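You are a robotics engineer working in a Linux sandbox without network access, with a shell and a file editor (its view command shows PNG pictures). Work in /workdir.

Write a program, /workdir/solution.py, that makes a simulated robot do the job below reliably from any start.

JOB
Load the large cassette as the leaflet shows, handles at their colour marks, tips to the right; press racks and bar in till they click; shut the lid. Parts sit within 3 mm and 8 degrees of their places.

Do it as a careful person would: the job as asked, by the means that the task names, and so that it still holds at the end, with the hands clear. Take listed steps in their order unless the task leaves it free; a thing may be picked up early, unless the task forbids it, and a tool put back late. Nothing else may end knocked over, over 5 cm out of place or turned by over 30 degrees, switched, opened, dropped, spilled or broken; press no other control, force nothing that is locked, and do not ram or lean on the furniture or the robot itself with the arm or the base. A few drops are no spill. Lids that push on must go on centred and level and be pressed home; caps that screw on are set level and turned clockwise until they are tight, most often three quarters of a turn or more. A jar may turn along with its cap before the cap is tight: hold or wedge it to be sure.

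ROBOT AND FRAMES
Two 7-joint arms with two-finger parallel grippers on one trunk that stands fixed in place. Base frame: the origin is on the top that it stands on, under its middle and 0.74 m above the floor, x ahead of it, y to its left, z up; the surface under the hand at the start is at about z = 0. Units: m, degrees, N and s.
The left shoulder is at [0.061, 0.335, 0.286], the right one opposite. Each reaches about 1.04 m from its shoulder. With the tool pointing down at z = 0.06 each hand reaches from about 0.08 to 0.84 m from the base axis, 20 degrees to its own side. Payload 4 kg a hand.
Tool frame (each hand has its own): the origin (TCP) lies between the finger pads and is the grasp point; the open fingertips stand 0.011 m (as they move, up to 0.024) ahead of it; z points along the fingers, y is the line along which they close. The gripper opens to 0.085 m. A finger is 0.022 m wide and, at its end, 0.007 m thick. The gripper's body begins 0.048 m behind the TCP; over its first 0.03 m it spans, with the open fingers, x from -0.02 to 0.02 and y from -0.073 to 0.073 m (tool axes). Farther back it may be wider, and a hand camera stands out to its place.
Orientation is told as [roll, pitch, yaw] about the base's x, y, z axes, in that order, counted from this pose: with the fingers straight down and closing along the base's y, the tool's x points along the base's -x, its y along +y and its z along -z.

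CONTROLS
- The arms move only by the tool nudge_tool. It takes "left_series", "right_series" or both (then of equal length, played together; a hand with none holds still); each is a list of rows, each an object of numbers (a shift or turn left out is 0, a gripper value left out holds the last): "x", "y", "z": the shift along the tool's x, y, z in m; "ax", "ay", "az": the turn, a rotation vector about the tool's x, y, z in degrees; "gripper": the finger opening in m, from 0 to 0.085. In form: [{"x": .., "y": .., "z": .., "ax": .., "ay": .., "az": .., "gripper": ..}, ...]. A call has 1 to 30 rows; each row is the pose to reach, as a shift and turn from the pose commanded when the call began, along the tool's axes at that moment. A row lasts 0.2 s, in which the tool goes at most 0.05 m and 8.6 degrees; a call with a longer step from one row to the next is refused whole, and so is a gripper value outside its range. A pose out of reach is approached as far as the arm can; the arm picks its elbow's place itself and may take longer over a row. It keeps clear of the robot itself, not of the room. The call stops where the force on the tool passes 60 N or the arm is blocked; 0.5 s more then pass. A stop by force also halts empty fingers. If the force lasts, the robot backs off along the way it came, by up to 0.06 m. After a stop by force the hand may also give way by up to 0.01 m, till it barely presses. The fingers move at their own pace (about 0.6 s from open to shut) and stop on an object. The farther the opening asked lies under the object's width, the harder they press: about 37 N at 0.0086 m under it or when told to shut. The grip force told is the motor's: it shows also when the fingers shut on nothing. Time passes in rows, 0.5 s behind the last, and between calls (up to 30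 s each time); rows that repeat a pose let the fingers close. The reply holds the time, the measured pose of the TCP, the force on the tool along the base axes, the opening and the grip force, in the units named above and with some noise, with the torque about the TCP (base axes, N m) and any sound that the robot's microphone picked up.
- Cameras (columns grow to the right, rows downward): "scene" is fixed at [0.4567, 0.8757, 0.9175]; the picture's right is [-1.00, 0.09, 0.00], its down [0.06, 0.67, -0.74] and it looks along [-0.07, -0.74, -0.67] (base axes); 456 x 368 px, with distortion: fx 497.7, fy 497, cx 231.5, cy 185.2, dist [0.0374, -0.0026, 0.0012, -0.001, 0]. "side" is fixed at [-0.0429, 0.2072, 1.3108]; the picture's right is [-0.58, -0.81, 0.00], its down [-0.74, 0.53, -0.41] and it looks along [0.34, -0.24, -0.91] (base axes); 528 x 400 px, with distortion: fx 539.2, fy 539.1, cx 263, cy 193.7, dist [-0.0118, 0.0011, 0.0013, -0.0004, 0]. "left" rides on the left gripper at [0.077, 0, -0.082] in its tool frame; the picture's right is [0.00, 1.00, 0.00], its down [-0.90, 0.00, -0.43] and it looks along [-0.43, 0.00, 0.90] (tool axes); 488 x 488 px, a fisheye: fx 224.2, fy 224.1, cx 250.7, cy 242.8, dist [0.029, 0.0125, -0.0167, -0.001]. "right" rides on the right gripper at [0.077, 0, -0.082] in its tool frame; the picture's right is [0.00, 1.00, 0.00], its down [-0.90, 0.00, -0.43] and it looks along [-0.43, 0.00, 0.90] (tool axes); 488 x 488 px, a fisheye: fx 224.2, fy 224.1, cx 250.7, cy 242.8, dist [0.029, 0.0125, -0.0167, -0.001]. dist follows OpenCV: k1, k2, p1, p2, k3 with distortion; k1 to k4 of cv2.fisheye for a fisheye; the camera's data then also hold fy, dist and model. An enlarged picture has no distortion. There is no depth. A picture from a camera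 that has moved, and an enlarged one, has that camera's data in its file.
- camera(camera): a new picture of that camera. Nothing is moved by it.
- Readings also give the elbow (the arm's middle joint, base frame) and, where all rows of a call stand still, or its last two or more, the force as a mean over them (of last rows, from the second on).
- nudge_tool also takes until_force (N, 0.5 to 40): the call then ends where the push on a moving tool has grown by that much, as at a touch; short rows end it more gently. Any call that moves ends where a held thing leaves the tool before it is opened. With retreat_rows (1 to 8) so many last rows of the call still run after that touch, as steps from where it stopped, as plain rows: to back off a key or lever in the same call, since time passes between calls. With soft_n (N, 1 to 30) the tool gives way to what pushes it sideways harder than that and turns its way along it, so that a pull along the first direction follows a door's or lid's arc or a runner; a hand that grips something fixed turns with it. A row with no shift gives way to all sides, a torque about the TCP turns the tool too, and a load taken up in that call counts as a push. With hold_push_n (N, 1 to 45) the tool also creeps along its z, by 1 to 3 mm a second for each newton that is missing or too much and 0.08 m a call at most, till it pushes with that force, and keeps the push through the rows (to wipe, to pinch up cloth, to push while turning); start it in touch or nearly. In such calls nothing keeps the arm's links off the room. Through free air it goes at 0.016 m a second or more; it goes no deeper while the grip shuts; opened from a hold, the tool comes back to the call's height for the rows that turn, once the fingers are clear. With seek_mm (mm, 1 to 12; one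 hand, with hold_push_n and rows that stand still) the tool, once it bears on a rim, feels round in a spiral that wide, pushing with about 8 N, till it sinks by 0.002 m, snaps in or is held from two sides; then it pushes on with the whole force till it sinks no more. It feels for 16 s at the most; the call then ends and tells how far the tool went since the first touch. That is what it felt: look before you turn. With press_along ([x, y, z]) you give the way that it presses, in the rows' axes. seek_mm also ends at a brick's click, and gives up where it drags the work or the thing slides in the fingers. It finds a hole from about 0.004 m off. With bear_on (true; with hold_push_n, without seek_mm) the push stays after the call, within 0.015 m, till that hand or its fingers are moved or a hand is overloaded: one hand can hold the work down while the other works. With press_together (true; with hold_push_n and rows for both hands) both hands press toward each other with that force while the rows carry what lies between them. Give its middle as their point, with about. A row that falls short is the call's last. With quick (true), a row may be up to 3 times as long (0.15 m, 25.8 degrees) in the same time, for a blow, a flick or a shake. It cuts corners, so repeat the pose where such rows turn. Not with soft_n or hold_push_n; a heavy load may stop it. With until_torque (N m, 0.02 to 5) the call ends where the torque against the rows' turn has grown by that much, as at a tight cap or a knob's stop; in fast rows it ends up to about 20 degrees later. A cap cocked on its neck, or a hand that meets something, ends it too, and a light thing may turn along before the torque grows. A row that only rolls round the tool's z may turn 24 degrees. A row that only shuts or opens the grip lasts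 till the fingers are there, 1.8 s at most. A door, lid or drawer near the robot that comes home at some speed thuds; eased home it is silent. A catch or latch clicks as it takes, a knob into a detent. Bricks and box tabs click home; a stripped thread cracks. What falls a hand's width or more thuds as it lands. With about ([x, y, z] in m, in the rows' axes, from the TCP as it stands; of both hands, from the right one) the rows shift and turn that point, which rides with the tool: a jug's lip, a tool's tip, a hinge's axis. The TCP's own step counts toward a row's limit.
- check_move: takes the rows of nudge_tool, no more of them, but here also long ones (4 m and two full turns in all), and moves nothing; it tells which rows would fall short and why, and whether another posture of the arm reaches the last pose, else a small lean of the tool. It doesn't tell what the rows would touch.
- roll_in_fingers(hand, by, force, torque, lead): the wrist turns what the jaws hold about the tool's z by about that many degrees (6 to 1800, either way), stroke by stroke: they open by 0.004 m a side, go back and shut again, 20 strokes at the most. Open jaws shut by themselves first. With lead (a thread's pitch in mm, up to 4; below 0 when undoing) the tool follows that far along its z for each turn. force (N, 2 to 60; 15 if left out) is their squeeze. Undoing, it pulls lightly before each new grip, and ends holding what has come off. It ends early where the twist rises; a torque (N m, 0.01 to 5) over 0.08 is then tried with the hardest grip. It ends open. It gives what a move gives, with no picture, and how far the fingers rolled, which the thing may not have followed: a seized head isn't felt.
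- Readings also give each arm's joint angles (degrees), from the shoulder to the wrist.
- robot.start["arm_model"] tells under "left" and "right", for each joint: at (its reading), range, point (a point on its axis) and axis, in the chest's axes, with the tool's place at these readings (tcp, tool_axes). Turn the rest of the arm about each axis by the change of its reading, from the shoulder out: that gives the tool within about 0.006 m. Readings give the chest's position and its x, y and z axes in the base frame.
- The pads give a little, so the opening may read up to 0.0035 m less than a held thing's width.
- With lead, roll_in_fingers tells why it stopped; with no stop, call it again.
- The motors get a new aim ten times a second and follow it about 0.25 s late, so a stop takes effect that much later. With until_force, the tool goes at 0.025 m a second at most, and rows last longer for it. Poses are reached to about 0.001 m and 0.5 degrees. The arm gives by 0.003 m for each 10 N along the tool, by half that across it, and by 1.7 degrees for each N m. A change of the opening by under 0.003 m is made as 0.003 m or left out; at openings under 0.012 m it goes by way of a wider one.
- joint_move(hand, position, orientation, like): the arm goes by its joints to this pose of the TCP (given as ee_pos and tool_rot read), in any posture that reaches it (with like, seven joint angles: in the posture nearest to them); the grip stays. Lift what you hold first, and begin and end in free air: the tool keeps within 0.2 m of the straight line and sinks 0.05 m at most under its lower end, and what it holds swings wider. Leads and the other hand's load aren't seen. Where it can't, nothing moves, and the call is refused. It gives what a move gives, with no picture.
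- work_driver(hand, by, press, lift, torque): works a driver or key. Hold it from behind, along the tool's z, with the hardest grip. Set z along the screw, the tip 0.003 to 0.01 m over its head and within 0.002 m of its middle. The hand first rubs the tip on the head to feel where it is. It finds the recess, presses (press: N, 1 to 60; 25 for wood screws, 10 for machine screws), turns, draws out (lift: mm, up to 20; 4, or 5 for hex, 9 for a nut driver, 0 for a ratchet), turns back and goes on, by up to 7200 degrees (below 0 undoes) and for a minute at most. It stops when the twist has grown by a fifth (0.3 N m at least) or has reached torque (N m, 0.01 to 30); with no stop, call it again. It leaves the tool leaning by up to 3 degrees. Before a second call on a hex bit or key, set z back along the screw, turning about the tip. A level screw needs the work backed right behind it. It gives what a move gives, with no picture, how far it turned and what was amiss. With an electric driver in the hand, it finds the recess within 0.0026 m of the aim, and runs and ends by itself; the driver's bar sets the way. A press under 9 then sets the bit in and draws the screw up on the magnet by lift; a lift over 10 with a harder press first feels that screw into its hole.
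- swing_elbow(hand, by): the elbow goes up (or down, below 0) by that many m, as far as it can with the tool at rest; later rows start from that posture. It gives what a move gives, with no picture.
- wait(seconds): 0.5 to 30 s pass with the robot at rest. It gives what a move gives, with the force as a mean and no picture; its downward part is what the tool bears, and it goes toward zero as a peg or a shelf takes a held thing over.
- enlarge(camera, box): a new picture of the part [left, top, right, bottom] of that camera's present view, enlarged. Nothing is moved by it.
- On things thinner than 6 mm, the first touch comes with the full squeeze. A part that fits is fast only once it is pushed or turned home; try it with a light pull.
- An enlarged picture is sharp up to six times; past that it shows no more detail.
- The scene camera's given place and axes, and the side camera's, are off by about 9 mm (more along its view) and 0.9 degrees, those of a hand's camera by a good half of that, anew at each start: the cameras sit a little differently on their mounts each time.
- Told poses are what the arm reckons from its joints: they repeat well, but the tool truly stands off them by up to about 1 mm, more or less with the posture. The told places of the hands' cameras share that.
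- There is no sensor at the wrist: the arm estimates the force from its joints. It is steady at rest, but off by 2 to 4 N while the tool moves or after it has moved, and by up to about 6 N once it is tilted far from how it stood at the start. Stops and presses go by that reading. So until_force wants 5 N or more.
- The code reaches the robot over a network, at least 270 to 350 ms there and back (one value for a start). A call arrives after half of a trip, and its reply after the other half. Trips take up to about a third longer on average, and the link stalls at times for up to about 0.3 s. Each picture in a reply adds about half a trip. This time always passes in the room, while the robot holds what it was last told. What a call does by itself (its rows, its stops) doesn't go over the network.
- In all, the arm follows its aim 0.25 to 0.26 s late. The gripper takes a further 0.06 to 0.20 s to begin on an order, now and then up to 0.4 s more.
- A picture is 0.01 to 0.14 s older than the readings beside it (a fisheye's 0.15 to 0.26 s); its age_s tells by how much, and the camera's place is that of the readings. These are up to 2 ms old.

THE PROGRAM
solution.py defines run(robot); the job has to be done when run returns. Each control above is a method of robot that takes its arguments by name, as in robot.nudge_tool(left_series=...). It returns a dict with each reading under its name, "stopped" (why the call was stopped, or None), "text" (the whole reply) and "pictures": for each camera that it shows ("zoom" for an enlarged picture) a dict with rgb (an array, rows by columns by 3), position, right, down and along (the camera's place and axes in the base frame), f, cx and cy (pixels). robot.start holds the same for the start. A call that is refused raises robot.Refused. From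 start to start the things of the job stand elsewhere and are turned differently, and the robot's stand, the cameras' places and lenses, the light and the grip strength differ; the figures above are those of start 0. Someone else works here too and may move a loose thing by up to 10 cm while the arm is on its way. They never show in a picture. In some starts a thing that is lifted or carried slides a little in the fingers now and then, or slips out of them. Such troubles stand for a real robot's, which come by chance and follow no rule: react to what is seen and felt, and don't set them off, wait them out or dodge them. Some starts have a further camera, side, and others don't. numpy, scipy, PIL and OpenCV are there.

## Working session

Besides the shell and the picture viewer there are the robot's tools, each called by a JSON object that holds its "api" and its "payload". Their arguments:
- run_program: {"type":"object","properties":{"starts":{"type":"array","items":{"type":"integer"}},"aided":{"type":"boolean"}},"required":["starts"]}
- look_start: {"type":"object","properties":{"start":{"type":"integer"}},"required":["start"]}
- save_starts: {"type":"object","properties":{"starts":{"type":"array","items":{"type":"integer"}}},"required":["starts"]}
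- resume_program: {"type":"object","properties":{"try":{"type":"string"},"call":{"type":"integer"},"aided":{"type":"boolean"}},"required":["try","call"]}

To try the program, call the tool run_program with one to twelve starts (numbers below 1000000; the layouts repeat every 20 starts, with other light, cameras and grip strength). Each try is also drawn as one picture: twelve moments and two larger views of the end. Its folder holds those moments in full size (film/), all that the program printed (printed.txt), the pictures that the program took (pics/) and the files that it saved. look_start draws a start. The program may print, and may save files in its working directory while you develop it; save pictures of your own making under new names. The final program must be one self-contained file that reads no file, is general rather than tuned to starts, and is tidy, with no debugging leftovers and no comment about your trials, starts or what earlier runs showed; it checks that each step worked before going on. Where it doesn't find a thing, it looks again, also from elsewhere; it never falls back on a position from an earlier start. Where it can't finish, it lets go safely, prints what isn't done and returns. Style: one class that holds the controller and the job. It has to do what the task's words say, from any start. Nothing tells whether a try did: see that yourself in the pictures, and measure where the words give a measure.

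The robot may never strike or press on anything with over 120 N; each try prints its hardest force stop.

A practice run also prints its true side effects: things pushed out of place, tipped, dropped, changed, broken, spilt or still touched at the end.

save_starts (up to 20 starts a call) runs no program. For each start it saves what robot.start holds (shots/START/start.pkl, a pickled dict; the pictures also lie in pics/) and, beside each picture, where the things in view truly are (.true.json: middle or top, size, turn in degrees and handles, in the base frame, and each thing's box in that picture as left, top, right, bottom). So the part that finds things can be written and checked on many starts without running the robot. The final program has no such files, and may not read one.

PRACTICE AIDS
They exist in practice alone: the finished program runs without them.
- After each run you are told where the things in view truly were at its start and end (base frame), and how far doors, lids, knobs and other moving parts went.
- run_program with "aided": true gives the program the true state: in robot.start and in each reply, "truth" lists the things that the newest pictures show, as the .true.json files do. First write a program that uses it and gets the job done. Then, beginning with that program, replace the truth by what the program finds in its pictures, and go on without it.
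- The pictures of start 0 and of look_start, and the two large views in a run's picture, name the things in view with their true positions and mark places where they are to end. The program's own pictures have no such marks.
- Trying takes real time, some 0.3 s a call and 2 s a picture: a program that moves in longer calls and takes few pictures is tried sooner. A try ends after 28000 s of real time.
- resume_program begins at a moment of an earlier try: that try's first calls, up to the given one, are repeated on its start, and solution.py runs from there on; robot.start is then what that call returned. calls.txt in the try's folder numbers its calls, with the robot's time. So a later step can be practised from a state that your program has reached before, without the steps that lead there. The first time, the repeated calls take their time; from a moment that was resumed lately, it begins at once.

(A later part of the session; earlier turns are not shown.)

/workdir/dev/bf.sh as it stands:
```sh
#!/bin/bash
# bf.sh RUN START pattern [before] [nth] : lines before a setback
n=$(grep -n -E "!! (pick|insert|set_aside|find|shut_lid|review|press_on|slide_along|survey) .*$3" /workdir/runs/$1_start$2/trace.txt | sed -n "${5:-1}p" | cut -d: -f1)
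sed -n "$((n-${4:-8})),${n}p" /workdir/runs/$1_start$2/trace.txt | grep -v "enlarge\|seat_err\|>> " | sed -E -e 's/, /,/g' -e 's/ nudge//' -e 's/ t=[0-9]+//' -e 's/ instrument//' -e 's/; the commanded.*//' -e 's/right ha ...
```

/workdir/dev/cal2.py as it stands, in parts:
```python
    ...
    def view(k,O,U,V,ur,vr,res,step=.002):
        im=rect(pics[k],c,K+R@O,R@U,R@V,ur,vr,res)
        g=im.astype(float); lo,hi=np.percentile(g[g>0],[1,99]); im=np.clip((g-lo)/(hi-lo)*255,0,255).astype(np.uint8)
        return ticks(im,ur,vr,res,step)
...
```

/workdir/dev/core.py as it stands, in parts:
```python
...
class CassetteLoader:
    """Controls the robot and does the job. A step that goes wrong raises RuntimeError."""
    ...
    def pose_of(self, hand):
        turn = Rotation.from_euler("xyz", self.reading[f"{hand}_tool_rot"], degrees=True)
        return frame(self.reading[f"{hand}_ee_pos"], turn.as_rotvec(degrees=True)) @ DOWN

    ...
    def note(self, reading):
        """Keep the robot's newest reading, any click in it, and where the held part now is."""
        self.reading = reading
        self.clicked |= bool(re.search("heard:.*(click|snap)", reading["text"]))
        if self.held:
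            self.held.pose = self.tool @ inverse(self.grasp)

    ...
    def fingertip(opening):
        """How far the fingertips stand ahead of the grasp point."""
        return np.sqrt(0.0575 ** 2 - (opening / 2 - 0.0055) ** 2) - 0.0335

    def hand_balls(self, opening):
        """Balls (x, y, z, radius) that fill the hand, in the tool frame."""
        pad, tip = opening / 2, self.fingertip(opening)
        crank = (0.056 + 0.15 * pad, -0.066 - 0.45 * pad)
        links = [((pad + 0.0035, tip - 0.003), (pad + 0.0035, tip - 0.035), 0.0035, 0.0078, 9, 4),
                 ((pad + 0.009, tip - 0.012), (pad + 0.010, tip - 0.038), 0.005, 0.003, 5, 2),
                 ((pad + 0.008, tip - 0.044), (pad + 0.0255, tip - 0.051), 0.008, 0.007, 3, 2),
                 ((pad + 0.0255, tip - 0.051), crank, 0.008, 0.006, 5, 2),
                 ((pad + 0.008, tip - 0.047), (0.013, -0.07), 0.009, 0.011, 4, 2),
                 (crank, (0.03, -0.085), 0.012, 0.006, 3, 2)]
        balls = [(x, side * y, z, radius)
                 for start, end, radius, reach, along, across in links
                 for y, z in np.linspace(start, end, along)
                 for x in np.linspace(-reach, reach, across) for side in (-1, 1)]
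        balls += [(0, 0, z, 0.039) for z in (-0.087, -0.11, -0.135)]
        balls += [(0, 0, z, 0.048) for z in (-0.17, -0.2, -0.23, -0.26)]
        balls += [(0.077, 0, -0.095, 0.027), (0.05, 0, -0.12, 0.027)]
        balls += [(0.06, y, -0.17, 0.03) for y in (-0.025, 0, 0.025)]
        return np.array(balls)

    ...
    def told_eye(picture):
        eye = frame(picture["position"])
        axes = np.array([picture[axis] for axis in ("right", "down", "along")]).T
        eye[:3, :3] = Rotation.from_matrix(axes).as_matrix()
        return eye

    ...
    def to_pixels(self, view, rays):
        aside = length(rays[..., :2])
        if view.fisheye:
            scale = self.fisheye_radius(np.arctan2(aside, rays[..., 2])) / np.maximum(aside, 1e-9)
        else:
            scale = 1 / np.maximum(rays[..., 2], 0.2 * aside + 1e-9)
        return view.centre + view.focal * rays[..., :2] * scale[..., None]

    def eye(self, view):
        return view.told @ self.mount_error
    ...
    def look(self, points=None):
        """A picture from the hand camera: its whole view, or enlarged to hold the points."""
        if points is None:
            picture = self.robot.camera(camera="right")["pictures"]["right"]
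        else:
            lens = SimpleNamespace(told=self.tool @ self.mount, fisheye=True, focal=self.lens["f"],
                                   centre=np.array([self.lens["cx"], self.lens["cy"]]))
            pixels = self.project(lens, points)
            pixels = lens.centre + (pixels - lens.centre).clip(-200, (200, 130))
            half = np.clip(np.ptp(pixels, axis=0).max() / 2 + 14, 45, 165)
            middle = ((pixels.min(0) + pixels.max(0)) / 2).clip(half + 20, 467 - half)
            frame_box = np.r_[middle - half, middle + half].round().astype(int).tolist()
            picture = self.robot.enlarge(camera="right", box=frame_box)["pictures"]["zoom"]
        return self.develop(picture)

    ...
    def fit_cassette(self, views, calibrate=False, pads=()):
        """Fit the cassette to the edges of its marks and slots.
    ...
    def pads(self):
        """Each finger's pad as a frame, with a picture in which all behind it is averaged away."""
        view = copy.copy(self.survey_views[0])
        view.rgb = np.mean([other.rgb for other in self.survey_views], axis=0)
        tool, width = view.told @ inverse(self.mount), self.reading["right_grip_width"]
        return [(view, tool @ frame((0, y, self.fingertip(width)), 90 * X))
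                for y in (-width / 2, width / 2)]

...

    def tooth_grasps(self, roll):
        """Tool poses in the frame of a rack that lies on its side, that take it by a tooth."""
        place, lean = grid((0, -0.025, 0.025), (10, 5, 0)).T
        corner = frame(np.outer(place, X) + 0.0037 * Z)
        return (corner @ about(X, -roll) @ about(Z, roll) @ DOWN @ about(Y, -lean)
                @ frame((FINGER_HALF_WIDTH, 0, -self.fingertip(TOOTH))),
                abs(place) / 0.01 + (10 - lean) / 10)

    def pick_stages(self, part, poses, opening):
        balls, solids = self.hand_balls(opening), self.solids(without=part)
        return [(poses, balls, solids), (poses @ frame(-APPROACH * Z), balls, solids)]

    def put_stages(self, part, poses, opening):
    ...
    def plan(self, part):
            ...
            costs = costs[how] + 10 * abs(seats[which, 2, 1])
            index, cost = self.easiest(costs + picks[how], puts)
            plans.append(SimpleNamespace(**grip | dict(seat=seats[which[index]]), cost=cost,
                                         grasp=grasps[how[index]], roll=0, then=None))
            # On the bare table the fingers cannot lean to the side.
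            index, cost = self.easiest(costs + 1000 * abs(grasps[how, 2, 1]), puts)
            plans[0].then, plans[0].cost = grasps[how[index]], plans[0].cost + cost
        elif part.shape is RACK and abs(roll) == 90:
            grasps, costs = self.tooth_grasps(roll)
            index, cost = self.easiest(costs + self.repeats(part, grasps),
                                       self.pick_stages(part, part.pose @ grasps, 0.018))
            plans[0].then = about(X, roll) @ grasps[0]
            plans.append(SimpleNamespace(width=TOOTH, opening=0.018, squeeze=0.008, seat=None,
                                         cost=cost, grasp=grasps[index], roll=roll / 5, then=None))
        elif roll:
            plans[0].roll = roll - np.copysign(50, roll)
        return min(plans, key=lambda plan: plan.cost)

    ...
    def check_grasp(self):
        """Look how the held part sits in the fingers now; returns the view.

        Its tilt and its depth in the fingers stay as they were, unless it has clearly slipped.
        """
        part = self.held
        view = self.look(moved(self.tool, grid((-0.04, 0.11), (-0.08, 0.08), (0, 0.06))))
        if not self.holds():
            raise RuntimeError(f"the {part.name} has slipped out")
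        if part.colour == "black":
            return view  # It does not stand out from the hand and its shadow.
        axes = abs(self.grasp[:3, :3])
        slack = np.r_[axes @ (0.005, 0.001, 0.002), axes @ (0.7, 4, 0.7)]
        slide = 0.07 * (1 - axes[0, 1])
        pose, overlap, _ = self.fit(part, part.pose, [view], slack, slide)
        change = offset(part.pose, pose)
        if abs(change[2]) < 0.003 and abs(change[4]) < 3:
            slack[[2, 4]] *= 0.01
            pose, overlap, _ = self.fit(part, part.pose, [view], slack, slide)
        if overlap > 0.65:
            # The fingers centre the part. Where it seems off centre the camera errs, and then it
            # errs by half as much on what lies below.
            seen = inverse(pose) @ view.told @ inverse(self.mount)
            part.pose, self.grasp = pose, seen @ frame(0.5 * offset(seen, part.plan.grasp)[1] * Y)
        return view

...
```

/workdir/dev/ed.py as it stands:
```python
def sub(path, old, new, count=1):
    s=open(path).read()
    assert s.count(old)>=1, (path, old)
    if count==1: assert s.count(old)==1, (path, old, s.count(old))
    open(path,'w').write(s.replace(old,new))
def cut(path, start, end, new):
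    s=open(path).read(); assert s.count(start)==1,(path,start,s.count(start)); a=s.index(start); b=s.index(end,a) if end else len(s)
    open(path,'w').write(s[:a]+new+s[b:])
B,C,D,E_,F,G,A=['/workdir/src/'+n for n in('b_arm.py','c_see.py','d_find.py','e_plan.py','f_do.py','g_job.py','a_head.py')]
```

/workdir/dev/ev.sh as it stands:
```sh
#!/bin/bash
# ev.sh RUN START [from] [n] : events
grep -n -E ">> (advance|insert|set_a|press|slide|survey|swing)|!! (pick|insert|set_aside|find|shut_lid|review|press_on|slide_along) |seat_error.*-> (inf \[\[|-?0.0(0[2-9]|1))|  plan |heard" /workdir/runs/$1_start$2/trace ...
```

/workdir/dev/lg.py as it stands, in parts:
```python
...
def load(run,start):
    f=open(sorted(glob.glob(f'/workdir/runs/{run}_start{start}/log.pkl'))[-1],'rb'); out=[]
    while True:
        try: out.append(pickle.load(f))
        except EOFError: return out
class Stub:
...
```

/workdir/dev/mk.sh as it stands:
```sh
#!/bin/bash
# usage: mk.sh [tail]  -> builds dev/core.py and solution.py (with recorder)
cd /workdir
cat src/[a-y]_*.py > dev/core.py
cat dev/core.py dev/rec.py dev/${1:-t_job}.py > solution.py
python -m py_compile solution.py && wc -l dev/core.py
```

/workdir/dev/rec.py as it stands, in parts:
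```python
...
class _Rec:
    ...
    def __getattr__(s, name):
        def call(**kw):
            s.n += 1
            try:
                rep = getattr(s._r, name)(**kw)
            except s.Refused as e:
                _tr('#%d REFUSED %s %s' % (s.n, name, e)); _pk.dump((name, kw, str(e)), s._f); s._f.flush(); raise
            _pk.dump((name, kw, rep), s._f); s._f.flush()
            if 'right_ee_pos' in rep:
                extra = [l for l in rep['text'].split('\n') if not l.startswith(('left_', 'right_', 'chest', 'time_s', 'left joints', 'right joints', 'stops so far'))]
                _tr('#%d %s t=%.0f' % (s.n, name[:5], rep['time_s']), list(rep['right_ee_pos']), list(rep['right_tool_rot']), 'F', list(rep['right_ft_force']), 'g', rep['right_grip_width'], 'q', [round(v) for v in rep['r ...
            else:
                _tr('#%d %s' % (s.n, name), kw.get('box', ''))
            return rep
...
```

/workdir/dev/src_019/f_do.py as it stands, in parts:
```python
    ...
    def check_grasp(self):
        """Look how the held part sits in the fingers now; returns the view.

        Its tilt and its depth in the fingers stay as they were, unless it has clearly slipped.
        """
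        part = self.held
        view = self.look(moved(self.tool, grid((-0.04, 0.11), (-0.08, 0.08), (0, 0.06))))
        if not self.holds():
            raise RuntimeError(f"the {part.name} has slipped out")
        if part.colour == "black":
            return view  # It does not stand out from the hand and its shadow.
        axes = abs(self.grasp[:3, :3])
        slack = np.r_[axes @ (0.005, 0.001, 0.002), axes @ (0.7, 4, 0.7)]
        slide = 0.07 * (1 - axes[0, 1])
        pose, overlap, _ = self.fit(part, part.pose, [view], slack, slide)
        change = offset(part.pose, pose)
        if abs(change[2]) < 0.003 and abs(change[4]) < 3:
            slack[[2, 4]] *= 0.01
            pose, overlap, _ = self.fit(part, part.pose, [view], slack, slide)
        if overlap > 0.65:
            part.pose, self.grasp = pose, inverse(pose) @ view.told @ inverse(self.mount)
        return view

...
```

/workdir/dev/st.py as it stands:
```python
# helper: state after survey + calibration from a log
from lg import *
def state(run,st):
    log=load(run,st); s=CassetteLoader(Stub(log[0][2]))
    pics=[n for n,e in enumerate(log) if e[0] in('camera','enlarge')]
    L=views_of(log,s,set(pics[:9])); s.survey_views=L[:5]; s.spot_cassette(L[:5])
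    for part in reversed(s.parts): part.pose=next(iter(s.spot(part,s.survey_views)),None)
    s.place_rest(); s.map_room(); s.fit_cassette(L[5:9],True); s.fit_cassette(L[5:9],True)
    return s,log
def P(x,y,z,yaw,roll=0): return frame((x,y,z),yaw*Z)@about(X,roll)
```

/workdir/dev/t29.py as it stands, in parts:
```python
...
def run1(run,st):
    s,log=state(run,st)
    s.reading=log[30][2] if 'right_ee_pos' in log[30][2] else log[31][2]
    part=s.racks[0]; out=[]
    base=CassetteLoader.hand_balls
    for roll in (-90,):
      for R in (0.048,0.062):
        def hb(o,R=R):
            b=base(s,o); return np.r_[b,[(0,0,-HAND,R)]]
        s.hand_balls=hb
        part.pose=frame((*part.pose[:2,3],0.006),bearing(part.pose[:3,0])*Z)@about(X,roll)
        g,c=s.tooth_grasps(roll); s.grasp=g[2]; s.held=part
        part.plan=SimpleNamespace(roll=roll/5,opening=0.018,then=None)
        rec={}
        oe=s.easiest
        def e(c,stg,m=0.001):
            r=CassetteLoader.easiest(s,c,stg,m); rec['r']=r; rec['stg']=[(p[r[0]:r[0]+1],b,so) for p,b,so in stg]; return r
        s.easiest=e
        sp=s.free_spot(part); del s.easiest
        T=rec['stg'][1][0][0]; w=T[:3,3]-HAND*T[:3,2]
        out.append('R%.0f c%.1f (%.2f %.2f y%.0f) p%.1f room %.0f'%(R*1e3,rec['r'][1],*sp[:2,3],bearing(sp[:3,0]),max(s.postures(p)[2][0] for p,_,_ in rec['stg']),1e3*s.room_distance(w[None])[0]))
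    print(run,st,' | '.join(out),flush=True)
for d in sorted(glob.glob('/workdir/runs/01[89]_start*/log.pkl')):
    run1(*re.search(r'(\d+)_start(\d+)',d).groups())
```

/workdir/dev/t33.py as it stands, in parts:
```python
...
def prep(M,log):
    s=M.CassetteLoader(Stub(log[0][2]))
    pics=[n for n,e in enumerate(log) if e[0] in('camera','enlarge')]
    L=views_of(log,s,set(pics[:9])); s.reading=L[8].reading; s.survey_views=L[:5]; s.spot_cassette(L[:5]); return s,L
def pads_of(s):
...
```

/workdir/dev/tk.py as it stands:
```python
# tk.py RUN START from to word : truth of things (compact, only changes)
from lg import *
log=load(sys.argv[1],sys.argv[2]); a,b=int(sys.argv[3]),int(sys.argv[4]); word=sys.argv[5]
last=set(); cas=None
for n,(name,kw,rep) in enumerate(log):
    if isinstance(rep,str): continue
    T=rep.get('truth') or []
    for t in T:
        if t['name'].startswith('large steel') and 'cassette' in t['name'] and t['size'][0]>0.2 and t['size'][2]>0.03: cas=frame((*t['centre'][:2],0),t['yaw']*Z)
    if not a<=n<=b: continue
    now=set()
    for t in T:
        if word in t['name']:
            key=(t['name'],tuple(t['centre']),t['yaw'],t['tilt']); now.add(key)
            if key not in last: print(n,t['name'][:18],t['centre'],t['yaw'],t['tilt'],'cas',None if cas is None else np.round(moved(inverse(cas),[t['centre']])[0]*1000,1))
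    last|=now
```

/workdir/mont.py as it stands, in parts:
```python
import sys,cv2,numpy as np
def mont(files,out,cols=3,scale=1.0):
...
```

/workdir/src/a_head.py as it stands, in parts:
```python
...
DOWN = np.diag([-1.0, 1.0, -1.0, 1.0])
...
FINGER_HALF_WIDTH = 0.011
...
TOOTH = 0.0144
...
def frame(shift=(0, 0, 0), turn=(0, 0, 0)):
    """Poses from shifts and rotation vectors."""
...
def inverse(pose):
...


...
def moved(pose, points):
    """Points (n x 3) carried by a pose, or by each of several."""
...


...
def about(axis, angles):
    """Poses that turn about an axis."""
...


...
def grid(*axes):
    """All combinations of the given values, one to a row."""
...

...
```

```bash
cd /workdir/dev; cat > t36.py <<'E'
from lg import *
log=load('019',76); s=CassetteLoader(Stub(log[0][2])); p=log[0][2]['pictures']['scene']; eye=s.told_eye(p)
s.reading=log[37][2]; T=s.pose_of('left')
im=cv2.imread('../runs/019_start76/film/03_89s.png'); k=400/368
def pr(Q):
    r=moved(inverse(eye)@T,Q); return (r[:,:2]/r[:,2:]*p['f']+(p['cx'],p['cy']))*k+(72,0)
im=(255*(im/255.)**0.6).astype(np.uint8); K=2.2; x0,y0=160,100
im=cv2.resize(im[y0:400,x0:570],None,fx=K,fy=K,interpolation=cv2.INTER_CUBIC)
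for z in (-0.08,-0.10,-0.12,-0.14,-0.16,-0.18):
    for x in (-0.07,-0.06,-0.05,-0.04,0,0.04,0.077):
        q=(pr(np.array([(x,0,z)]))[0]-(x0,y0))*K; cv2.circle(im,tuple(q.astype(int)),3,(0,0,255) if z in(-0.08,-0.14) else (0,255,255),-1)
cv2.imwrite('../v/a.png',im)
E
python t36.py
```

```text
(no output)
```

View /workdir/v/a.png

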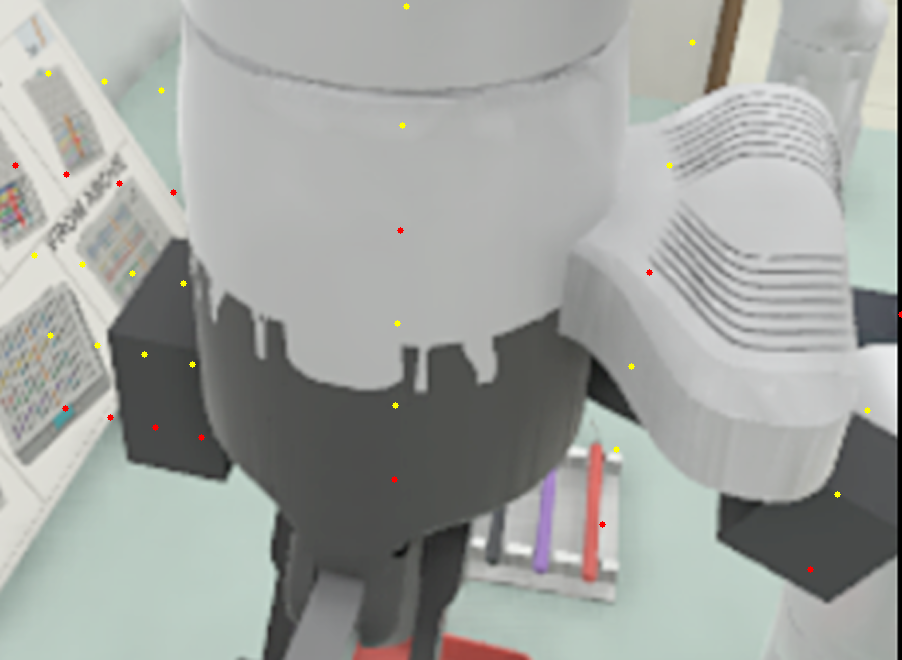

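```bash
cd /workdir/dev; cat > e.py <<'E'
from ed import *
sub(B,'''        balls += [(0.077, 0, -0.095, 0.027)''','''        balls += [(-0.042, 0, z, 0.018) for z in (-0.09, -0.11)]
        balls += [(0.077, 0, -0.095, 0.027)''')
sub(C,'''        if points is None:
            picture =''','''        # A picture is older than the place told with it, so the hand must have come to rest.
        self.note(self.robot.wait(seconds=0.5))
        if points is None:
            picture =''')
cut(F,'''            # The fingers centre the part.''','''        return view

    def let_go''','''            part.pose, self.grasp = pose, inverse(pose) @ view.told @ inverse(self.mount)
''')
cut(E_,'''    def tooth_grasps''','''    def pick_stages''','''    def tooth_grasps(self, roll):
        """Tool poses in the frame of a rack that lies on its side, that take it by a tooth.

        With them come their costs, and the rolls from which the rack is to tip onto its base.
        """
        place, lean = grid((0, -0.025, 0.025), (10, 5, 0)).T
        corner = frame(np.outer(place, X) + 0.0037 * Z)
        return (corner @ about(X, -roll) @ about(Z, roll) @ DOWN @ about(Y, -lean)
                @ frame((FINGER_HALF_WIDTH, 0, -self.fingertip(TOOTH))),
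                abs(place) / 0.01 + (10 - lean) / 10, np.copysign(23 - lean / 2, roll))

''')
sub(E_,"grasps, costs = self.tooth_grasps(roll)","grasps, costs, rolls = self.tooth_grasps(roll)")
sub(E_,'''            plans.append(SimpleNamespace(width=TOOTH, opening=0.018, squeeze=0.008, seat=None,
                                         cost=cost, grasp=grasps[index], roll=roll / 5, then=None))
''','''            plans.append(SimpleNamespace(width=TOOTH, opening=0.018, squeeze=0.008, cost=cost,
                                         grasp=grasps[index], seat=None, roll=rolls[index],
                                         then=None))
''')
sub('st.py',"s.fit_cassette(L[5:9],True)\n","s.fit_cassette(L[5:9],True,s.pads())\n")
sub('st.py',"s.survey_views=L[:5];","s.reading=L[8].reading; s.survey_views=L[:5];")
sub('rec.py',"            if 'right_ee_pos' in rep:","            if name == 'wait': pass\n            elif 'right_ee_pos' in rep:")
E
python e.py && ./mk.sh && sed -i 's/g,c=s.tooth_grasps(roll)/g,c,rl=s.tooth_grasps(roll)/; s/roll=roll\/5/roll=rl[2]/; s/for R in (0.048,0.062)/for R in (0.048,)/; s/01\[89\]_start/020_start/' t29.py && python t29.py
```

```text
1659 dev/core.py
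020 65 R48 c5.9 (0.37 -0.42 y180) p5.6 room 193
020 70 R48 c1.3 (0.65 -0.14 y-135) p0.2 room 162
020 71 R48 c1.2 (0.62 -0.24 y-150) p0.6 room 91
020 76 R48 c2.7 (0.51 0.18 y-90) p0.5 room 136
020 77 R48 c2.9 (0.69 -0.17 y-120) p1.7 room 110
020 81 R48 c7.1 (0.20 -0.10 y180) p6.9 room 81
020 95 R48 c4.8 (0.62 -0.10 y-15) p1.5 room 71
020 98 R48 c4.8 (0.44 -0.42 y180) p3.3 room 121
```

```bash
cd /workdir/dev; ./bf.sh 020 95 missed 3 | cut -c1-120; python tk.py 020 95 0 330 orange | head -4;  ./ev.sh 020 77 | grep -v "insert\|plan c=0\|heard" | cut -c1-90 | head -24
```

```text
#299 [0.2486,-0.3083,0.0563] [0.1,-20.1,171.3] F [-0.2,1.1,2.0] g 0.0248 q [13,30,16,135,-17,37,9] 
#300 [0.2405,-0.3064,0.0286] [0.1,-20.0,171.3] F [-0.2,-0.7,1.1] g 0.0248 q [11,35,13,137,-20,30,12] 
#301 [0.2405,-0.3064,0.0285] [0.1,-20.0,171.3] F [-0.2,-0.7,1.1] g 0.0 q [11,35,13,137,-20,30,12] 
 !! pick the fingers missed the holding bar
0 orange holding bar [0.256, -0.309, 0.005] 82.0 0 cas [ 167.7 -127.     5. ]
299 orange holding bar [0.246, -0.358, 0.005] 80.0 0 cas [ 210.9 -150.5    5. ]
300 orange holding bar [0.239, -0.393, 0.005] 80.0 0 cas [ 243.1 -165.7    5. ]
318 orange holding bar [0.239, -0.393, 0.005] 79.0 0 cas [ 243.1 -165.7    5. ]
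4:>> survey []
35:>> advance [first rack P(.275 -.430 .008 y-171 p0 r-0)]
45: plan c=7 seat=None roll=-90 g=P(-.004 -.024 .000 y170 p-0 r90) 
56:>> set_aside []
68:>> advance [first rack P(.615 -.350 .006 y45 p0 r-90)]
90:>> set_aside []
104:>> advance [first rack P(.650 -.350 .008 y-150 p0 r0)]
152:>> advance [second rack P(.203 -.241 .008 y92 p-0 r-0)]
161: plan c=9 seat=None roll=-90 g=P(.012 -.024 .000 y30 p-0 r-90) 
174:>> set_aside []
185:>> advance [second rack P(.195 -.140 .006 y0 p0 r-90)]
205:>> set_aside []
219:>> advance [second rack P(.650 -.350 .008 y-150 p0 r0)]
265:>> advance [black P(.273 .149 .019 y105 p-0 r-0)]
280: plan c=6 seat -.015 y0 r-14 roll=0 g=P(.000 .005 .019 y-177 p-9 r-165) 
312: off black [[-2.1,-0.0,-0.0,-0.0,0.0,0.0]] 
313:>> advance [black P(.522 -.152 .019 y142 p-0 r-0)]
324: off black [[-2.3,-0.6,-0.0,-0.0,-0.0,-0.1]] 
325:>> slide_along [black P(.523 -.152 .019 y142 p0 r0)]
345:>> advance [blue P(.305 .156 .019 y106 p0 r0)]
359: plan c=2 seat -.015 y0 r7 roll=0 g=P(.010 -.008 .016 y180 p0 r152) 
395:>> advance [yellow P(.368 .174 .019 y106 p0 r-0)]
442:>> advance [red P(.215 .128 .019 y107 p0 r0)]
490:>> advance [green P(.338 .166 .019 y106 p0 r-0)]
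```

{"api": "run_program", "payload": {"starts": [76,38,65,102,107,109,113,114], "aided": true}}

```text
start 76: the program ran to its end; ended at 691 s after 392 calls; force stops 0; side effects: none; picture: runs/021_start76/film.png
truly, at the start (base frame, m): large steel cassette middle [0.354, -0.093, 0.018], turned -91.0 degrees; blue mirror middle [0.299, 0.155, 0.019], turned -86.0 degrees; yellow probe middle [0.362, 0.164, 0.019], turned -86.0 degrees; red scaler middle [0.203, 0.152, 0.019], turned -86.0 degrees; green plugger middle [0.331, 0.161, 0.019], turned -86.0 degrees; purple burnisher middle [0.235, 0.155, 0.019], turned -86.0 degrees; black spatula middle [0.267, 0.153, 0.019], turned -86.0 degrees; notched rack middle [0.299, -0.223, 0.006], turned -92.0 degrees; notched rack middle [0.3, -0.329, 0.009], turned -71.0 degrees; orange holding bar middle [0.143, -0.15, 0.005], turned -149.0 degrees; large cassette lid middle [0.482, -0.096, 0.125], turned to 112.0 degrees (shut 0.0, open 112.0); leaflet middle [0.67, 0.163, 0.133], turned -90.0 degrees; instrument rest middle [0.281, 0.172, 0.01], turned -86.0 degrees; red waste tray middle [0.28, 0.36, 0.014], turned -90.0 degrees
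truly, at the end (base frame, m): large steel cassette middle [0.352, -0.092, 0.018], turned -92.0 degrees; blue mirror middle [0.415, -0.1, 0.019], turned -92.0 degrees; yellow probe middle [0.39, -0.094, 0.019], turned -92.0 degrees; red scaler middle [0.365, -0.093, 0.019], turned -92.0 degrees; green plugger middle [0.34, -0.093, 0.019], turned -92.0 degrees; purple burnisher middle [0.315, -0.092, 0.019], turned -92.0 degrees; black spatula middle [0.289, -0.095, 0.019], turned -92.0 degrees; notched rack middle [0.353, -0.055, 0.015], turned -92.0 degrees; notched rack middle [0.351, -0.129, 0.015], turned -92.0 degrees; orange holding bar middle [0.352, -0.092, 0.029], turned 88.0 degrees; large cassette lid middle [0.35, -0.092, 0.037], turned to -0.0 degrees (shut 0.0, open 112.0); green trap lid middle [0.29, 0.55, 0.107], turned -90.0 degrees; instrument rest middle [0.284, 0.172, 0.01], turned -86.0 degrees; suction trap middle [0.29, 0.55, 0.049], turned -90.0 degrees
truly, parts that move: large cassette lid turns from 0 (shut) to 112 (open) degrees: 112 at the start, -0 to 112 on the way, -0 at the end; ultraviolet cabinet door turns from 0 (shut) to 110 (open) degrees: 0 at the start, 0 to 0 on the way, 0 at the end; ultraviolet cabinet power switch turns from 0 (shut) to 50 (open) degrees: -0 at the start, -0 to -0 on the way, -0 at the end
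The cassette is loaded and shut.
t=690 picks=211111111

start 38: the program ran to its end; ended at 485 s after 285 calls; force stops 0; side effects: none; picture: runs/021_start38/film.png
truly, at the start (base frame, m): large steel cassette middle [0.383, -0.12, 0.018], turned -84.0 degrees; blue mirror middle [0.356, 0.142, 0.019], turned -55.0 degrees; yellow probe middle [0.406, 0.183, 0.019], turned -55.0 degrees; red scaler middle [0.275, 0.091, 0.019], turned -55.0 degrees; green plugger middle [0.38, 0.164, 0.019], turned -55.0 degrees; purple burnisher middle [0.301, 0.109, 0.019], turned -55.0 degrees; black spatula middle [0.329, 0.125, 0.019], turned -55.0 degrees; notched rack middle [0.354, -0.262, 0.009], turned -89.0 degrees; notched rack middle [0.155, -0.04, 0.006], turned 4.0 degrees; orange holding bar middle [0.312, -0.341, 0.005], turned -71.0 degrees; large cassette lid middle [0.51, -0.107, 0.125], turned to 112.0 degrees (shut 0.0, open 112.0); instrument rest middle [0.332, 0.148, 0.01], turned -55.0 degrees; leaflet middle [0.644, 0.122, 0.133], turned -97.0 degrees; red waste tray middle [0.28, 0.36, 0.014], turned -90.0 degrees; green trap lid middle [0.29, 0.55, 0.107], turned -90.0 degrees
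truly, at the end (base frame, m): large steel cassette middle [0.382, -0.12, 0.018], turned -84.0 degrees; blue mirror middle [0.445, -0.119, 0.019], turned -84.0 degrees; yellow probe middle [0.42, -0.119, 0.019], turned -84.0 degrees; red scaler middle [0.394, -0.118, 0.019], turned -84.0 degrees; green plugger middle [0.379, 0.166, 0.019], turned -55.0 degrees; purple burnisher middle [0.301, 0.111, 0.019], turned -55.0 degrees; black spatula middle [0.321, -0.13, 0.019], turned -84.0 degrees; notched rack middle [0.386, -0.156, 0.015], turned -84.0 degrees; notched rack middle [0.378, -0.083, 0.015], turned 96.0 degrees; orange holding bar middle [0.312, -0.341, 0.005], turned -71.0 degrees; large cassette lid middle [0.509, -0.107, 0.125], turned to 112.0 degrees (shut 0.0, open 112.0); green trap lid middle [0.29, 0.55, 0.107], turned -90.0 degrees; suction trap middle [0.29, 0.55, 0.049], turned -90.0 degrees; clogged strainer middle [0.26, 0.715, 0.04], turned -90.0 degrees; instrument rest middle [0.332, 0.15, 0.01], turned -55.0 degrees; leaflet middle [0.644, 0.122, 0.133], turned -97.0 degrees
truly, parts that move: large cassette lid turns from 0 (shut) to 112 (open) degrees: 112 at the start, 112 to 112 on the way, 112 at the end; ultraviolet cabinet door turns from 0 (shut) to 110 (open) degrees: 0 at the start, 0 to 0 on the way, 0 at the end; ultraviolet cabinet power switch turns from 0 (shut) to 50 (open) degrees: -0 at the start, -0 to -0 on the way, -0 at the end
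Setback: the arm fell short
Setback: the arm fell short
Setback: the arm fell short
Setback: the arm fell short
Setback: the arm fell short
Setback: the arm fell short
Setback: the arm fell short
Setback: the arm fell short
Setback: the arm fell short
Setback: the arm fell short
Setback: the arm fell short
Setback: the arm fell short
Setback: the arm fell short
Setback: the arm fell short
Setback: the arm fell short
Setback: the arm fell short
Setback: the arm fell short
Setback: the arm fell short
Setback: the arm fell short
Setback: the arm fell short
Setback: the arm fell short
Setback: the arm fell short
Setback: the arm fell short
Setback: the arm fell short
Setback: the arm fell short
Setback: the arm fell short
Setback: the arm fell short
Setback: the arm fell short
Setback: the arm fell short
Not done: the purple instrument is not in place; the green instrument is not in place; the red instrument is not in place; the holding bar is not in place; the lid is not latched.
t=485 picks=211001110

start 65: the program ran to its end; ended at 733 s after 421 calls; force stops 0; side effects: none; picture: runs/021_start65/film.png
truly, at the start (base frame, m): large steel cassette middle [0.342, -0.088, 0.018], turned -88.0 degrees; blue mirror middle [0.424, 0.125, 0.019], turned -87.0 degrees; yellow probe middle [0.487, 0.133, 0.019], turned -87.0 degrees; red scaler middle [0.328, 0.125, 0.019], turned -87.0 degrees; green plugger middle [0.455, 0.132, 0.019], turned -87.0 degrees; purple burnisher middle [0.36, 0.126, 0.019], turned -87.0 degrees; black spatula middle [0.392, 0.125, 0.019], turned -87.0 degrees; notched rack middle [0.389, -0.26, 0.006], turned 95.0 degrees; notched rack middle [0.473, -0.346, 0.006], turned -91.0 degrees; orange holding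 bar middle [0.211, -0.323, 0.005], turned -100.0 degrees; large cassette lid middle [0.47, -0.084, 0.125], turned to 112.0 degrees (shut 0.0, open 112.0); leaflet middle [0.647, 0.176, 0.133], turned -88.0 degrees; instrument rest middle [0.406, 0.143, 0.01], turned -87.0 degrees; red waste tray middle [0.28, 0.36, 0.014], turned -90.0 degrees; green trap lid middle [0.29, 0.55, 0.107], turned -90.0 degrees; suction trap middle [0.29, 0.55, 0.049], turned -90.0 degrees
truly, at the end (base frame, m): large steel cassette middle [0.341, -0.087, 0.018], turned -88.0 degrees; blue mirror middle [0.404, -0.09, 0.019], turned -88.0 degrees; yellow probe middle [0.379, -0.087, 0.019], turned -88.0 degrees; red scaler middle [0.353, -0.089, 0.019], turned -88.0 degrees; green plugger middle [0.329, -0.088, 0.019], turned -88.0 degrees; purple burnisher middle [0.304, -0.089, 0.019], turned -88.0 degrees; black spatula middle [0.279, -0.093, 0.019], turned -88.0 degrees; notched rack middle [0.342, -0.124, 0.015], turned -88.0 degrees; notched rack middle [0.34, -0.05, 0.015], turned -88.0 degrees; orange holding bar middle [0.341, -0.087, 0.029], turned 92.0 degrees; large cassette lid middle [0.339, -0.087, 0.037], turned to -0.0 degrees (shut 0.0, open 112.0); green trap lid middle [0.29, 0.55, 0.107], turned -90.0 degrees; suction trap middle [0.29, 0.55, 0.049], turned -90.0 degrees; clogged strainer middle [0.26, 0.715, 0.04], turned -90.0 degrees; instrument rest middle [0.408, 0.143, 0.01], turned -87.0 degrees
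truly, parts that move: large cassette lid turns from 0 (shut) to 112 (open) degrees: 112 at the start, -0 to 112 on the way, -0 at the end; ultraviolet cabinet door turns from 0 (shut) to 110 (open) degrees: 0 at the start, 0 to 0 on the way, 0 at the end; ultraviolet cabinet power switch turns from 0 (shut) to 50 (open) degrees: -0 at the start, -0 to -0 on the way, -0 at the end
The cassette is loaded and shut.
t=733 picks=221111111

start 102: the program ran to its end; ended at 797 s after 444 calls; force stops 0; side effects: none; picture: runs/021_start102/film.png
truly, at the start (base frame, m): large steel cassette middle [0.229, -0.065, 0.018], turned 0.0 degrees; blue mirror middle [0.265, 0.19, 0.019], turned -105.0 degrees; yellow probe middle [0.328, 0.178, 0.019], turned -105.0 degrees; red scaler middle [0.173, 0.218, 0.019], turned -105.0 degrees; green plugger middle [0.297, 0.186, 0.019], turned -105.0 degrees; purple burnisher middle [0.204, 0.21, 0.019], turned -105.0 degrees; black spatula middle [0.235, 0.199, 0.019], turned -105.0 degrees; notched rack middle [0.353, -0.215, 0.009], turned -104.0 degrees; notched rack middle [0.302, -0.363, 0.006], turned -89.0 degrees; orange holding bar middle [0.262, -0.298, 0.005], turned -70.0 degrees; leaflet middle [0.52, 0.223, 0.133], turned -99.0 degrees; large cassette lid middle [0.229, 0.063, 0.125], turned to 112.0 degrees (shut 0.0, open 112.0); instrument rest middle [0.254, 0.212, 0.01], turned -105.0 degrees; red waste tray middle [0.23, 0.41, 0.014], turned -90.0 degrees; mouth prop middle [0.3, -0.6, 0.129], turned 110.0 degrees
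truly, at the end (base frame, m): large steel cassette middle [0.231, -0.065, 0.018], turned 0.0 degrees; blue mirror middle [0.238, -0.003, 0.019], turned 0.0 degrees; yellow probe middle [0.234, -0.028, 0.019], turned 0.0 degrees; red scaler middle [0.233, -0.052, 0.019], turned 0.0 degrees; green plugger middle [0.233, -0.078, 0.019], turned 0.0 degrees; purple burnisher middle [0.233, -0.102, 0.019], turned 0.0 degrees; black spatula middle [0.235, -0.128, 0.019], turned 0.0 degrees; notched rack middle [0.268, -0.065, 0.015], turned 0.0 degrees; notched rack middle [0.194, -0.065, 0.015], turned 180.0 degrees; orange holding bar middle [0.231, -0.065, 0.029], turned 0.0 degrees; large cassette lid middle [0.231, -0.068, 0.037], turned to -0.0 degrees (shut 0.0, open 112.0); green trap lid middle [0.24, 0.6, 0.107], turned -90.0 degrees; suction trap middle [0.24, 0.6, 0.049], turned -90.0 degrees; mouth prop middle [0.3, -0.6, 0.129], turned 110.0 degrees; clogged strainer middle [0.21, 0.765, 0.04], turned -90.0 degrees; red waste tray middle [0.23, 0.41, 0.014], turned -90.0 degrees
truly, parts that move: large cassette lid turns from 0 (shut) to 112 (open) degrees: 112 at the start, -0 to 112 on the way, -0 at the end; ultraviolet cabinet door turns from 0 (shut) to 110 (open) degrees: 0 at the start, 0 to 0 on the way, 0 at the end; ultraviolet cabinet power switch turns from 0 (shut) to 50 (open) degrees: -0 at the start, -0 to -0 on the way, -0 at the end
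The cassette is loaded and shut.
t=797 picks=121211121

start 107: the program ran to its end; ended at 863 s after 479 calls; force stops 0; side effects: none; picture: runs/021_start107/film.png
truly, at the start (base frame, m): large steel cassette middle [0.272, -0.133, 0.018], turned -4.0 degrees; blue mirror middle [0.243, 0.134, 0.019], turned -125.0 degrees; yellow probe middle [0.298, 0.101, 0.019], turned -125.0 degrees; red scaler middle [0.167, 0.193, 0.019], turned -125.0 degrees; green plugger middle [0.272, 0.12, 0.019], turned -125.0 degrees; purple burnisher middle [0.193, 0.175, 0.019], turned -125.0 degrees; black spatula middle [0.217, 0.153, 0.019], turned -125.0 degrees; notched rack middle [0.214, -0.259, 0.009], turned -96.0 degrees; notched rack middle [0.391, -0.289, 0.009], turned -96.0 degrees; orange holding bar middle [0.439, -0.353, 0.005], turned 102.0 degrees; large cassette lid middle [0.281, -0.006, 0.125], turned to 112.0 degrees (shut 0.0, open 112.0); leaflet middle [0.604, 0.201, 0.133], turned -85.0 degrees; instrument rest middle [0.24, 0.159, 0.01], turned -125.0 degrees; mouth prop middle [0.35, -0.65, 0.129], turned 110.0 degrees; ultraviolet cabinet door middle [0.433, -0.724, 0.237], turned to 0.0 degrees (shut 0.0, open 110.0); red waste tray middle [0.28, 0.36, 0.014], turned -90.0 degrees
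truly, at the end (base frame, m): large steel cassette middle [0.273, -0.132, 0.018], turned -3.0 degrees; blue mirror middle [0.283, -0.069, 0.019], turned -3.0 degrees; yellow probe middle [0.278, -0.095, 0.019], turned -3.0 degrees; red scaler middle [0.276, -0.119, 0.019], turned -3.0 degrees; green plugger middle [0.274, -0.144, 0.019], turned -3.0 degrees; purple burnisher middle [0.273, -0.169, 0.019], turned -3.0 degrees; black spatula middle [0.275, -0.195, 0.019], turned -3.0 degrees; notched rack middle [0.236, -0.13, 0.015], turned 177.0 degrees; notched rack middle [0.31, -0.134, 0.015], turned 176.0 degrees; orange holding bar middle [0.273, -0.132, 0.029], turned 177.0 degrees; large cassette lid middle [0.273, -0.134, 0.037], turned to -0.0 degrees (shut 0.0, open 112.0); green trap lid middle [0.29, 0.55, 0.107], turned -90.0 degrees; suction trap middle [0.29, 0.55, 0.049], turned -90.0 degrees; clogged strainer middle [0.26, 0.715, 0.04], turned -90.0 degrees; instrument rest middle [0.241, 0.158, 0.01], turned -125.0 degrees
truly, parts that move: large cassette lid turns from 0 (shut) to 112 (open) degrees: 112 at the start, -0 to 112 on the way, -0 at the end; ultraviolet cabinet door turns from 0 (shut) to 110 (open) degrees: 0 at the start, 0 to 0 on the way, 0 at the end; ultraviolet cabinet power switch turns from 0 (shut) to 50 (open) degrees: -0 at the start, -0 to -0 on the way, -0 at the end
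Setback: stopped in row 7 (right hand): the held thing left the tool; the commanded pose is now the measured one
Setback: stopped in row 8 (right hand): the held thing left the tool; the commanded pose is now the measured one
The cassette is loaded and shut.
t=863 picks=241111111

start 109: the program ran to its end; ended at 819 s after 477 calls; force stops 0; side effects: none; picture: runs/021_start109/film.png
truly, at the start (base frame, m): large steel cassette middle [0.438, -0.324, 0.018], turned -166.0 degrees; blue mirror middle [0.347, -0.047, 0.019], turned -106.0 degrees; yellow probe middle [0.41, -0.061, 0.019], turned -106.0 degrees; red scaler middle [0.256, -0.016, 0.019], turned -106.0 degrees; green plugger middle [0.379, -0.052, 0.019], turned -106.0 degrees; purple burnisher middle [0.287, -0.025, 0.019], turned -106.0 degrees; black spatula middle [0.317, -0.038, 0.019], turned -106.0 degrees; notched rack middle [0.184, -0.384, 0.006], turned -151.0 degrees; notched rack middle [0.155, -0.563, 0.006], turned -165.0 degrees; orange holding bar middle [0.386, -0.561, 0.005], turned 118.0 degrees; large cassette lid middle [0.469, -0.447, 0.125], turned to 112.0 degrees (shut 0.0, open 112.0); leaflet middle [0.598, 0.031, 0.133], turned -92.0 degrees; mouth prop middle [0.35, -0.85, 0.129], turned 110.0 degrees; ultraviolet cabinet door middle [0.433, -0.924, 0.237], turned to 0.0 degrees (shut 0.0, open 110.0); instrument rest middle [0.336, -0.025, 0.01], turned -106.0 degrees; ultraviolet cabinet middle [0.55, -0.95, 0.235], turned -90.0 degrees
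truly, at the end (base frame, m): large steel cassette middle [0.437, -0.314, 0.018], turned -167.0 degrees; blue mirror middle [0.444, -0.376, 0.019], turned -167.0 degrees; yellow probe middle [0.444, -0.351, 0.019], turned -167.0 degrees; red scaler middle [0.439, -0.326, 0.019], turned -167.0 degrees; green plugger middle [0.432, -0.302, 0.019], turned -167.0 degrees; purple burnisher middle [0.425, -0.278, 0.019], turned -167.0 degrees; black spatula middle [0.417, -0.254, 0.019], turned -167.0 degrees; notched rack middle [0.401, -0.322, 0.015], turned -167.0 degrees; notched rack middle [0.473, -0.305, 0.015], turned -167.0 degrees; orange holding bar middle [0.437, -0.314, 0.029], turned 13.0 degrees; large cassette lid middle [0.436, -0.311, 0.037], turned to -0.0 degrees (shut 0.0, open 112.0); instrument rest middle [0.336, -0.025, 0.01], turned -106.0 degrees; green trap lid middle [0.29, 0.35, 0.107], turned -90.0 degrees; clogged strainer middle [0.26, 0.515, 0.04], turned -90.0 degrees; leaflet middle [0.598, 0.031, 0.133], turned -92.0 degrees; suction trap middle [0.29, 0.35, 0.049], turned -90.0 degrees
truly, parts that move: large cassette lid turns from 0 (shut) to 112 (open) degrees: 112 at the start, -0 to 112 on the way, -0 at the end; ultraviolet cabinet door turns from 0 (shut) to 110 (open) degrees: 0 at the start, 0 to 0 on the way, 0 at the end
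Setback: the arm fell short
Setback: the arm fell short
Setback: the arm fell short
Setback: the arm fell short
Setback: the arm fell short
The cassette is loaded and shut.
t=819 picks=231111111

start 113: the program ran to its end; ended at 643 s after 365 calls; force stops 0; side effects: none; picture: runs/021_start113/film.png
truly, at the start (base frame, m): large steel cassette middle [0.361, -0.111, 0.018], turned 13.0 degrees; blue mirror middle [0.368, 0.153, 0.019], turned -64.0 degrees; yellow probe middle [0.424, 0.186, 0.019], turned -64.0 degrees; red scaler middle [0.28, 0.115, 0.019], turned -64.0 degrees; green plugger middle [0.395, 0.171, 0.019], turned -64.0 degrees; purple burnisher middle [0.309, 0.129, 0.019], turned -64.0 degrees; black spatula middle [0.339, 0.14, 0.019], turned -64.0 degrees; notched rack middle [0.364, -0.259, 0.009], turned -84.0 degrees; notched rack middle [0.307, -0.297, 0.009], turned -92.0 degrees; orange holding bar middle [0.222, -0.381, 0.005], turned -64.0 degrees; large cassette lid middle [0.332, 0.013, 0.125], turned to 112.0 degrees (shut 0.0, open 112.0); leaflet middle [0.611, 0.208, 0.133], turned -95.0 degrees; instrument rest middle [0.345, 0.162, 0.01], turned -64.0 degrees; red waste tray middle [0.28, 0.36, 0.014], turned -90.0 degrees; green trap lid middle [0.29, 0.55, 0.107], turned -90.0 degrees; mouth prop middle [0.35, -0.65, 0.129], turned 110.0 degrees
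truly, at the end (base frame, m): large steel cassette middle [0.361, -0.107, 0.018], turned 13.0 degrees; blue mirror middle [0.354, -0.044, 0.019], turned 13.0 degrees; yellow probe middle [0.354, -0.07, 0.019], turned 13.0 degrees; red scaler middle [0.361, -0.094, 0.019], turned 13.0 degrees; green plugger middle [0.366, -0.118, 0.019], turned 13.0 degrees; purple burnisher middle [0.373, -0.142, 0.019], turned 13.0 degrees; black spatula middle [0.38, -0.167, 0.019], turned 13.0 degrees; notched rack middle [0.398, -0.098, 0.015], turned -167.0 degrees; notched rack middle [0.325, -0.115, 0.015], turned -167.0 degrees; orange holding bar middle [0.361, -0.107, 0.029], turned -167.0 degrees; large cassette lid middle [0.362, -0.109, 0.037], turned to -0.0 degrees (shut 0.0, open 112.0); green trap lid middle [0.29, 0.55, 0.107], turned -90.0 degrees; suction trap middle [0.29, 0.55, 0.049], turned -90.0 degrees; clogged strainer middle [0.26, 0.715, 0.04], turned -90.0 degrees; instrument rest middle [0.347, 0.163, 0.01], turned -64.0 degrees
truly, parts that move: large cassette lid turns from 0 (shut) to 112 (open) degrees: 112 at the start, -0 to 112 on the way, -0 at the end; ultraviolet cabinet door turns from 0 (shut) to 110 (open) degrees: 0 at the start, 0 to 0 on the way, 0 at the end; ultraviolet cabinet power switch turns from 0 (shut) to 50 (open) degrees: -0 at the start, -0 to -0 on the way, -0 at the end
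The cassette is loaded and shut.
t=643 picks=111111111

start 114: the program ran to its end; ended at 781 s after 433 calls; force stops 0; side effects: none; picture: runs/021_start114/film.png
truly, at the start (base frame, m): large steel cassette middle [0.203, -0.046, 0.018], turned -90.0 degrees; blue mirror middle [0.288, 0.188, 0.019], turned -73.0 degrees; yellow probe middle [0.348, 0.21, 0.019], turned -73.0 degrees; red scaler middle [0.195, 0.164, 0.019], turned -73.0 degrees; green plugger middle [0.318, 0.201, 0.019], turned -73.0 degrees; purple burnisher middle [0.226, 0.174, 0.019], turned -73.0 degrees; black spatula middle [0.257, 0.179, 0.019], turned -73.0 degrees; notched rack middle [0.272, -0.226, 0.006], turned 118.0 degrees; notched rack middle [0.221, -0.333, 0.006], turned 96.0 degrees; orange holding bar middle [0.446, -0.258, 0.005], turned 172.0 degrees; large cassette lid middle [0.331, -0.047, 0.125], turned to 112.0 degrees (shut 0.0, open 112.0); leaflet middle [0.554, 0.197, 0.133], turned -78.0 degrees; instrument rest middle [0.267, 0.2, 0.01], turned -73.0 degrees; red waste tray middle [0.23, 0.41, 0.014], turned -90.0 degrees; green trap lid middle [0.24, 0.6, 0.107], turned -90.0 degrees; suction trap middle [0.24, 0.6, 0.049], turned -90.0 degrees
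truly, at the end (base frame, m): large steel cassette middle [0.196, -0.046, 0.018], turned -90.0 degrees; blue mirror middle [0.259, -0.053, 0.019], turned -90.0 degrees; yellow probe middle [0.234, -0.047, 0.019], turned -90.0 degrees; red scaler middle [0.209, -0.048, 0.019], turned -90.0 degrees; green plugger middle [0.184, -0.047, 0.019], turned -90.0 degrees; purple burnisher middle [0.159, -0.049, 0.019], turned -90.0 degrees; black spatula middle [0.134, -0.05, 0.019], turned -90.0 degrees; notched rack middle [0.196, -0.083, 0.015], turned 90.0 degrees; notched rack middle [0.196, -0.009, 0.015], turned 90.0 degrees; orange holding bar middle [0.196, -0.046, 0.029], turned -90.0 degrees; large cassette lid middle [0.194, -0.046, 0.037], turned to -0.0 degrees (shut 0.0, open 112.0); green trap lid middle [0.24, 0.6, 0.107], turned -90.0 degrees; suction trap middle [0.24, 0.6, 0.049], turned -90.0 degrees; clogged strainer middle [0.21, 0.765, 0.04], turned -90.0 degrees; instrument rest middle [0.267, 0.201, 0.01], turned -73.0 degrees; red waste tray middle [0.23, 0.41, 0.014], turned -90.0 degrees
truly, parts that move: large cassette lid turns from 0 (shut) to 112 (open) degrees: 112 at the start, -0 to 112 on the way, -0 at the end; ultraviolet cabinet door turns from 0 (shut) to 110 (open) degrees: 0 at the start, 0 to 0 on the way, 0 at the end; ultraviolet cabinet power switch turns from 0 (shut) to 50 (open) degrees: -0 at the start, -0 to -0 on the way, -0 at the end
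The cassette is loaded and shut.
t=781 picks=321111111
```

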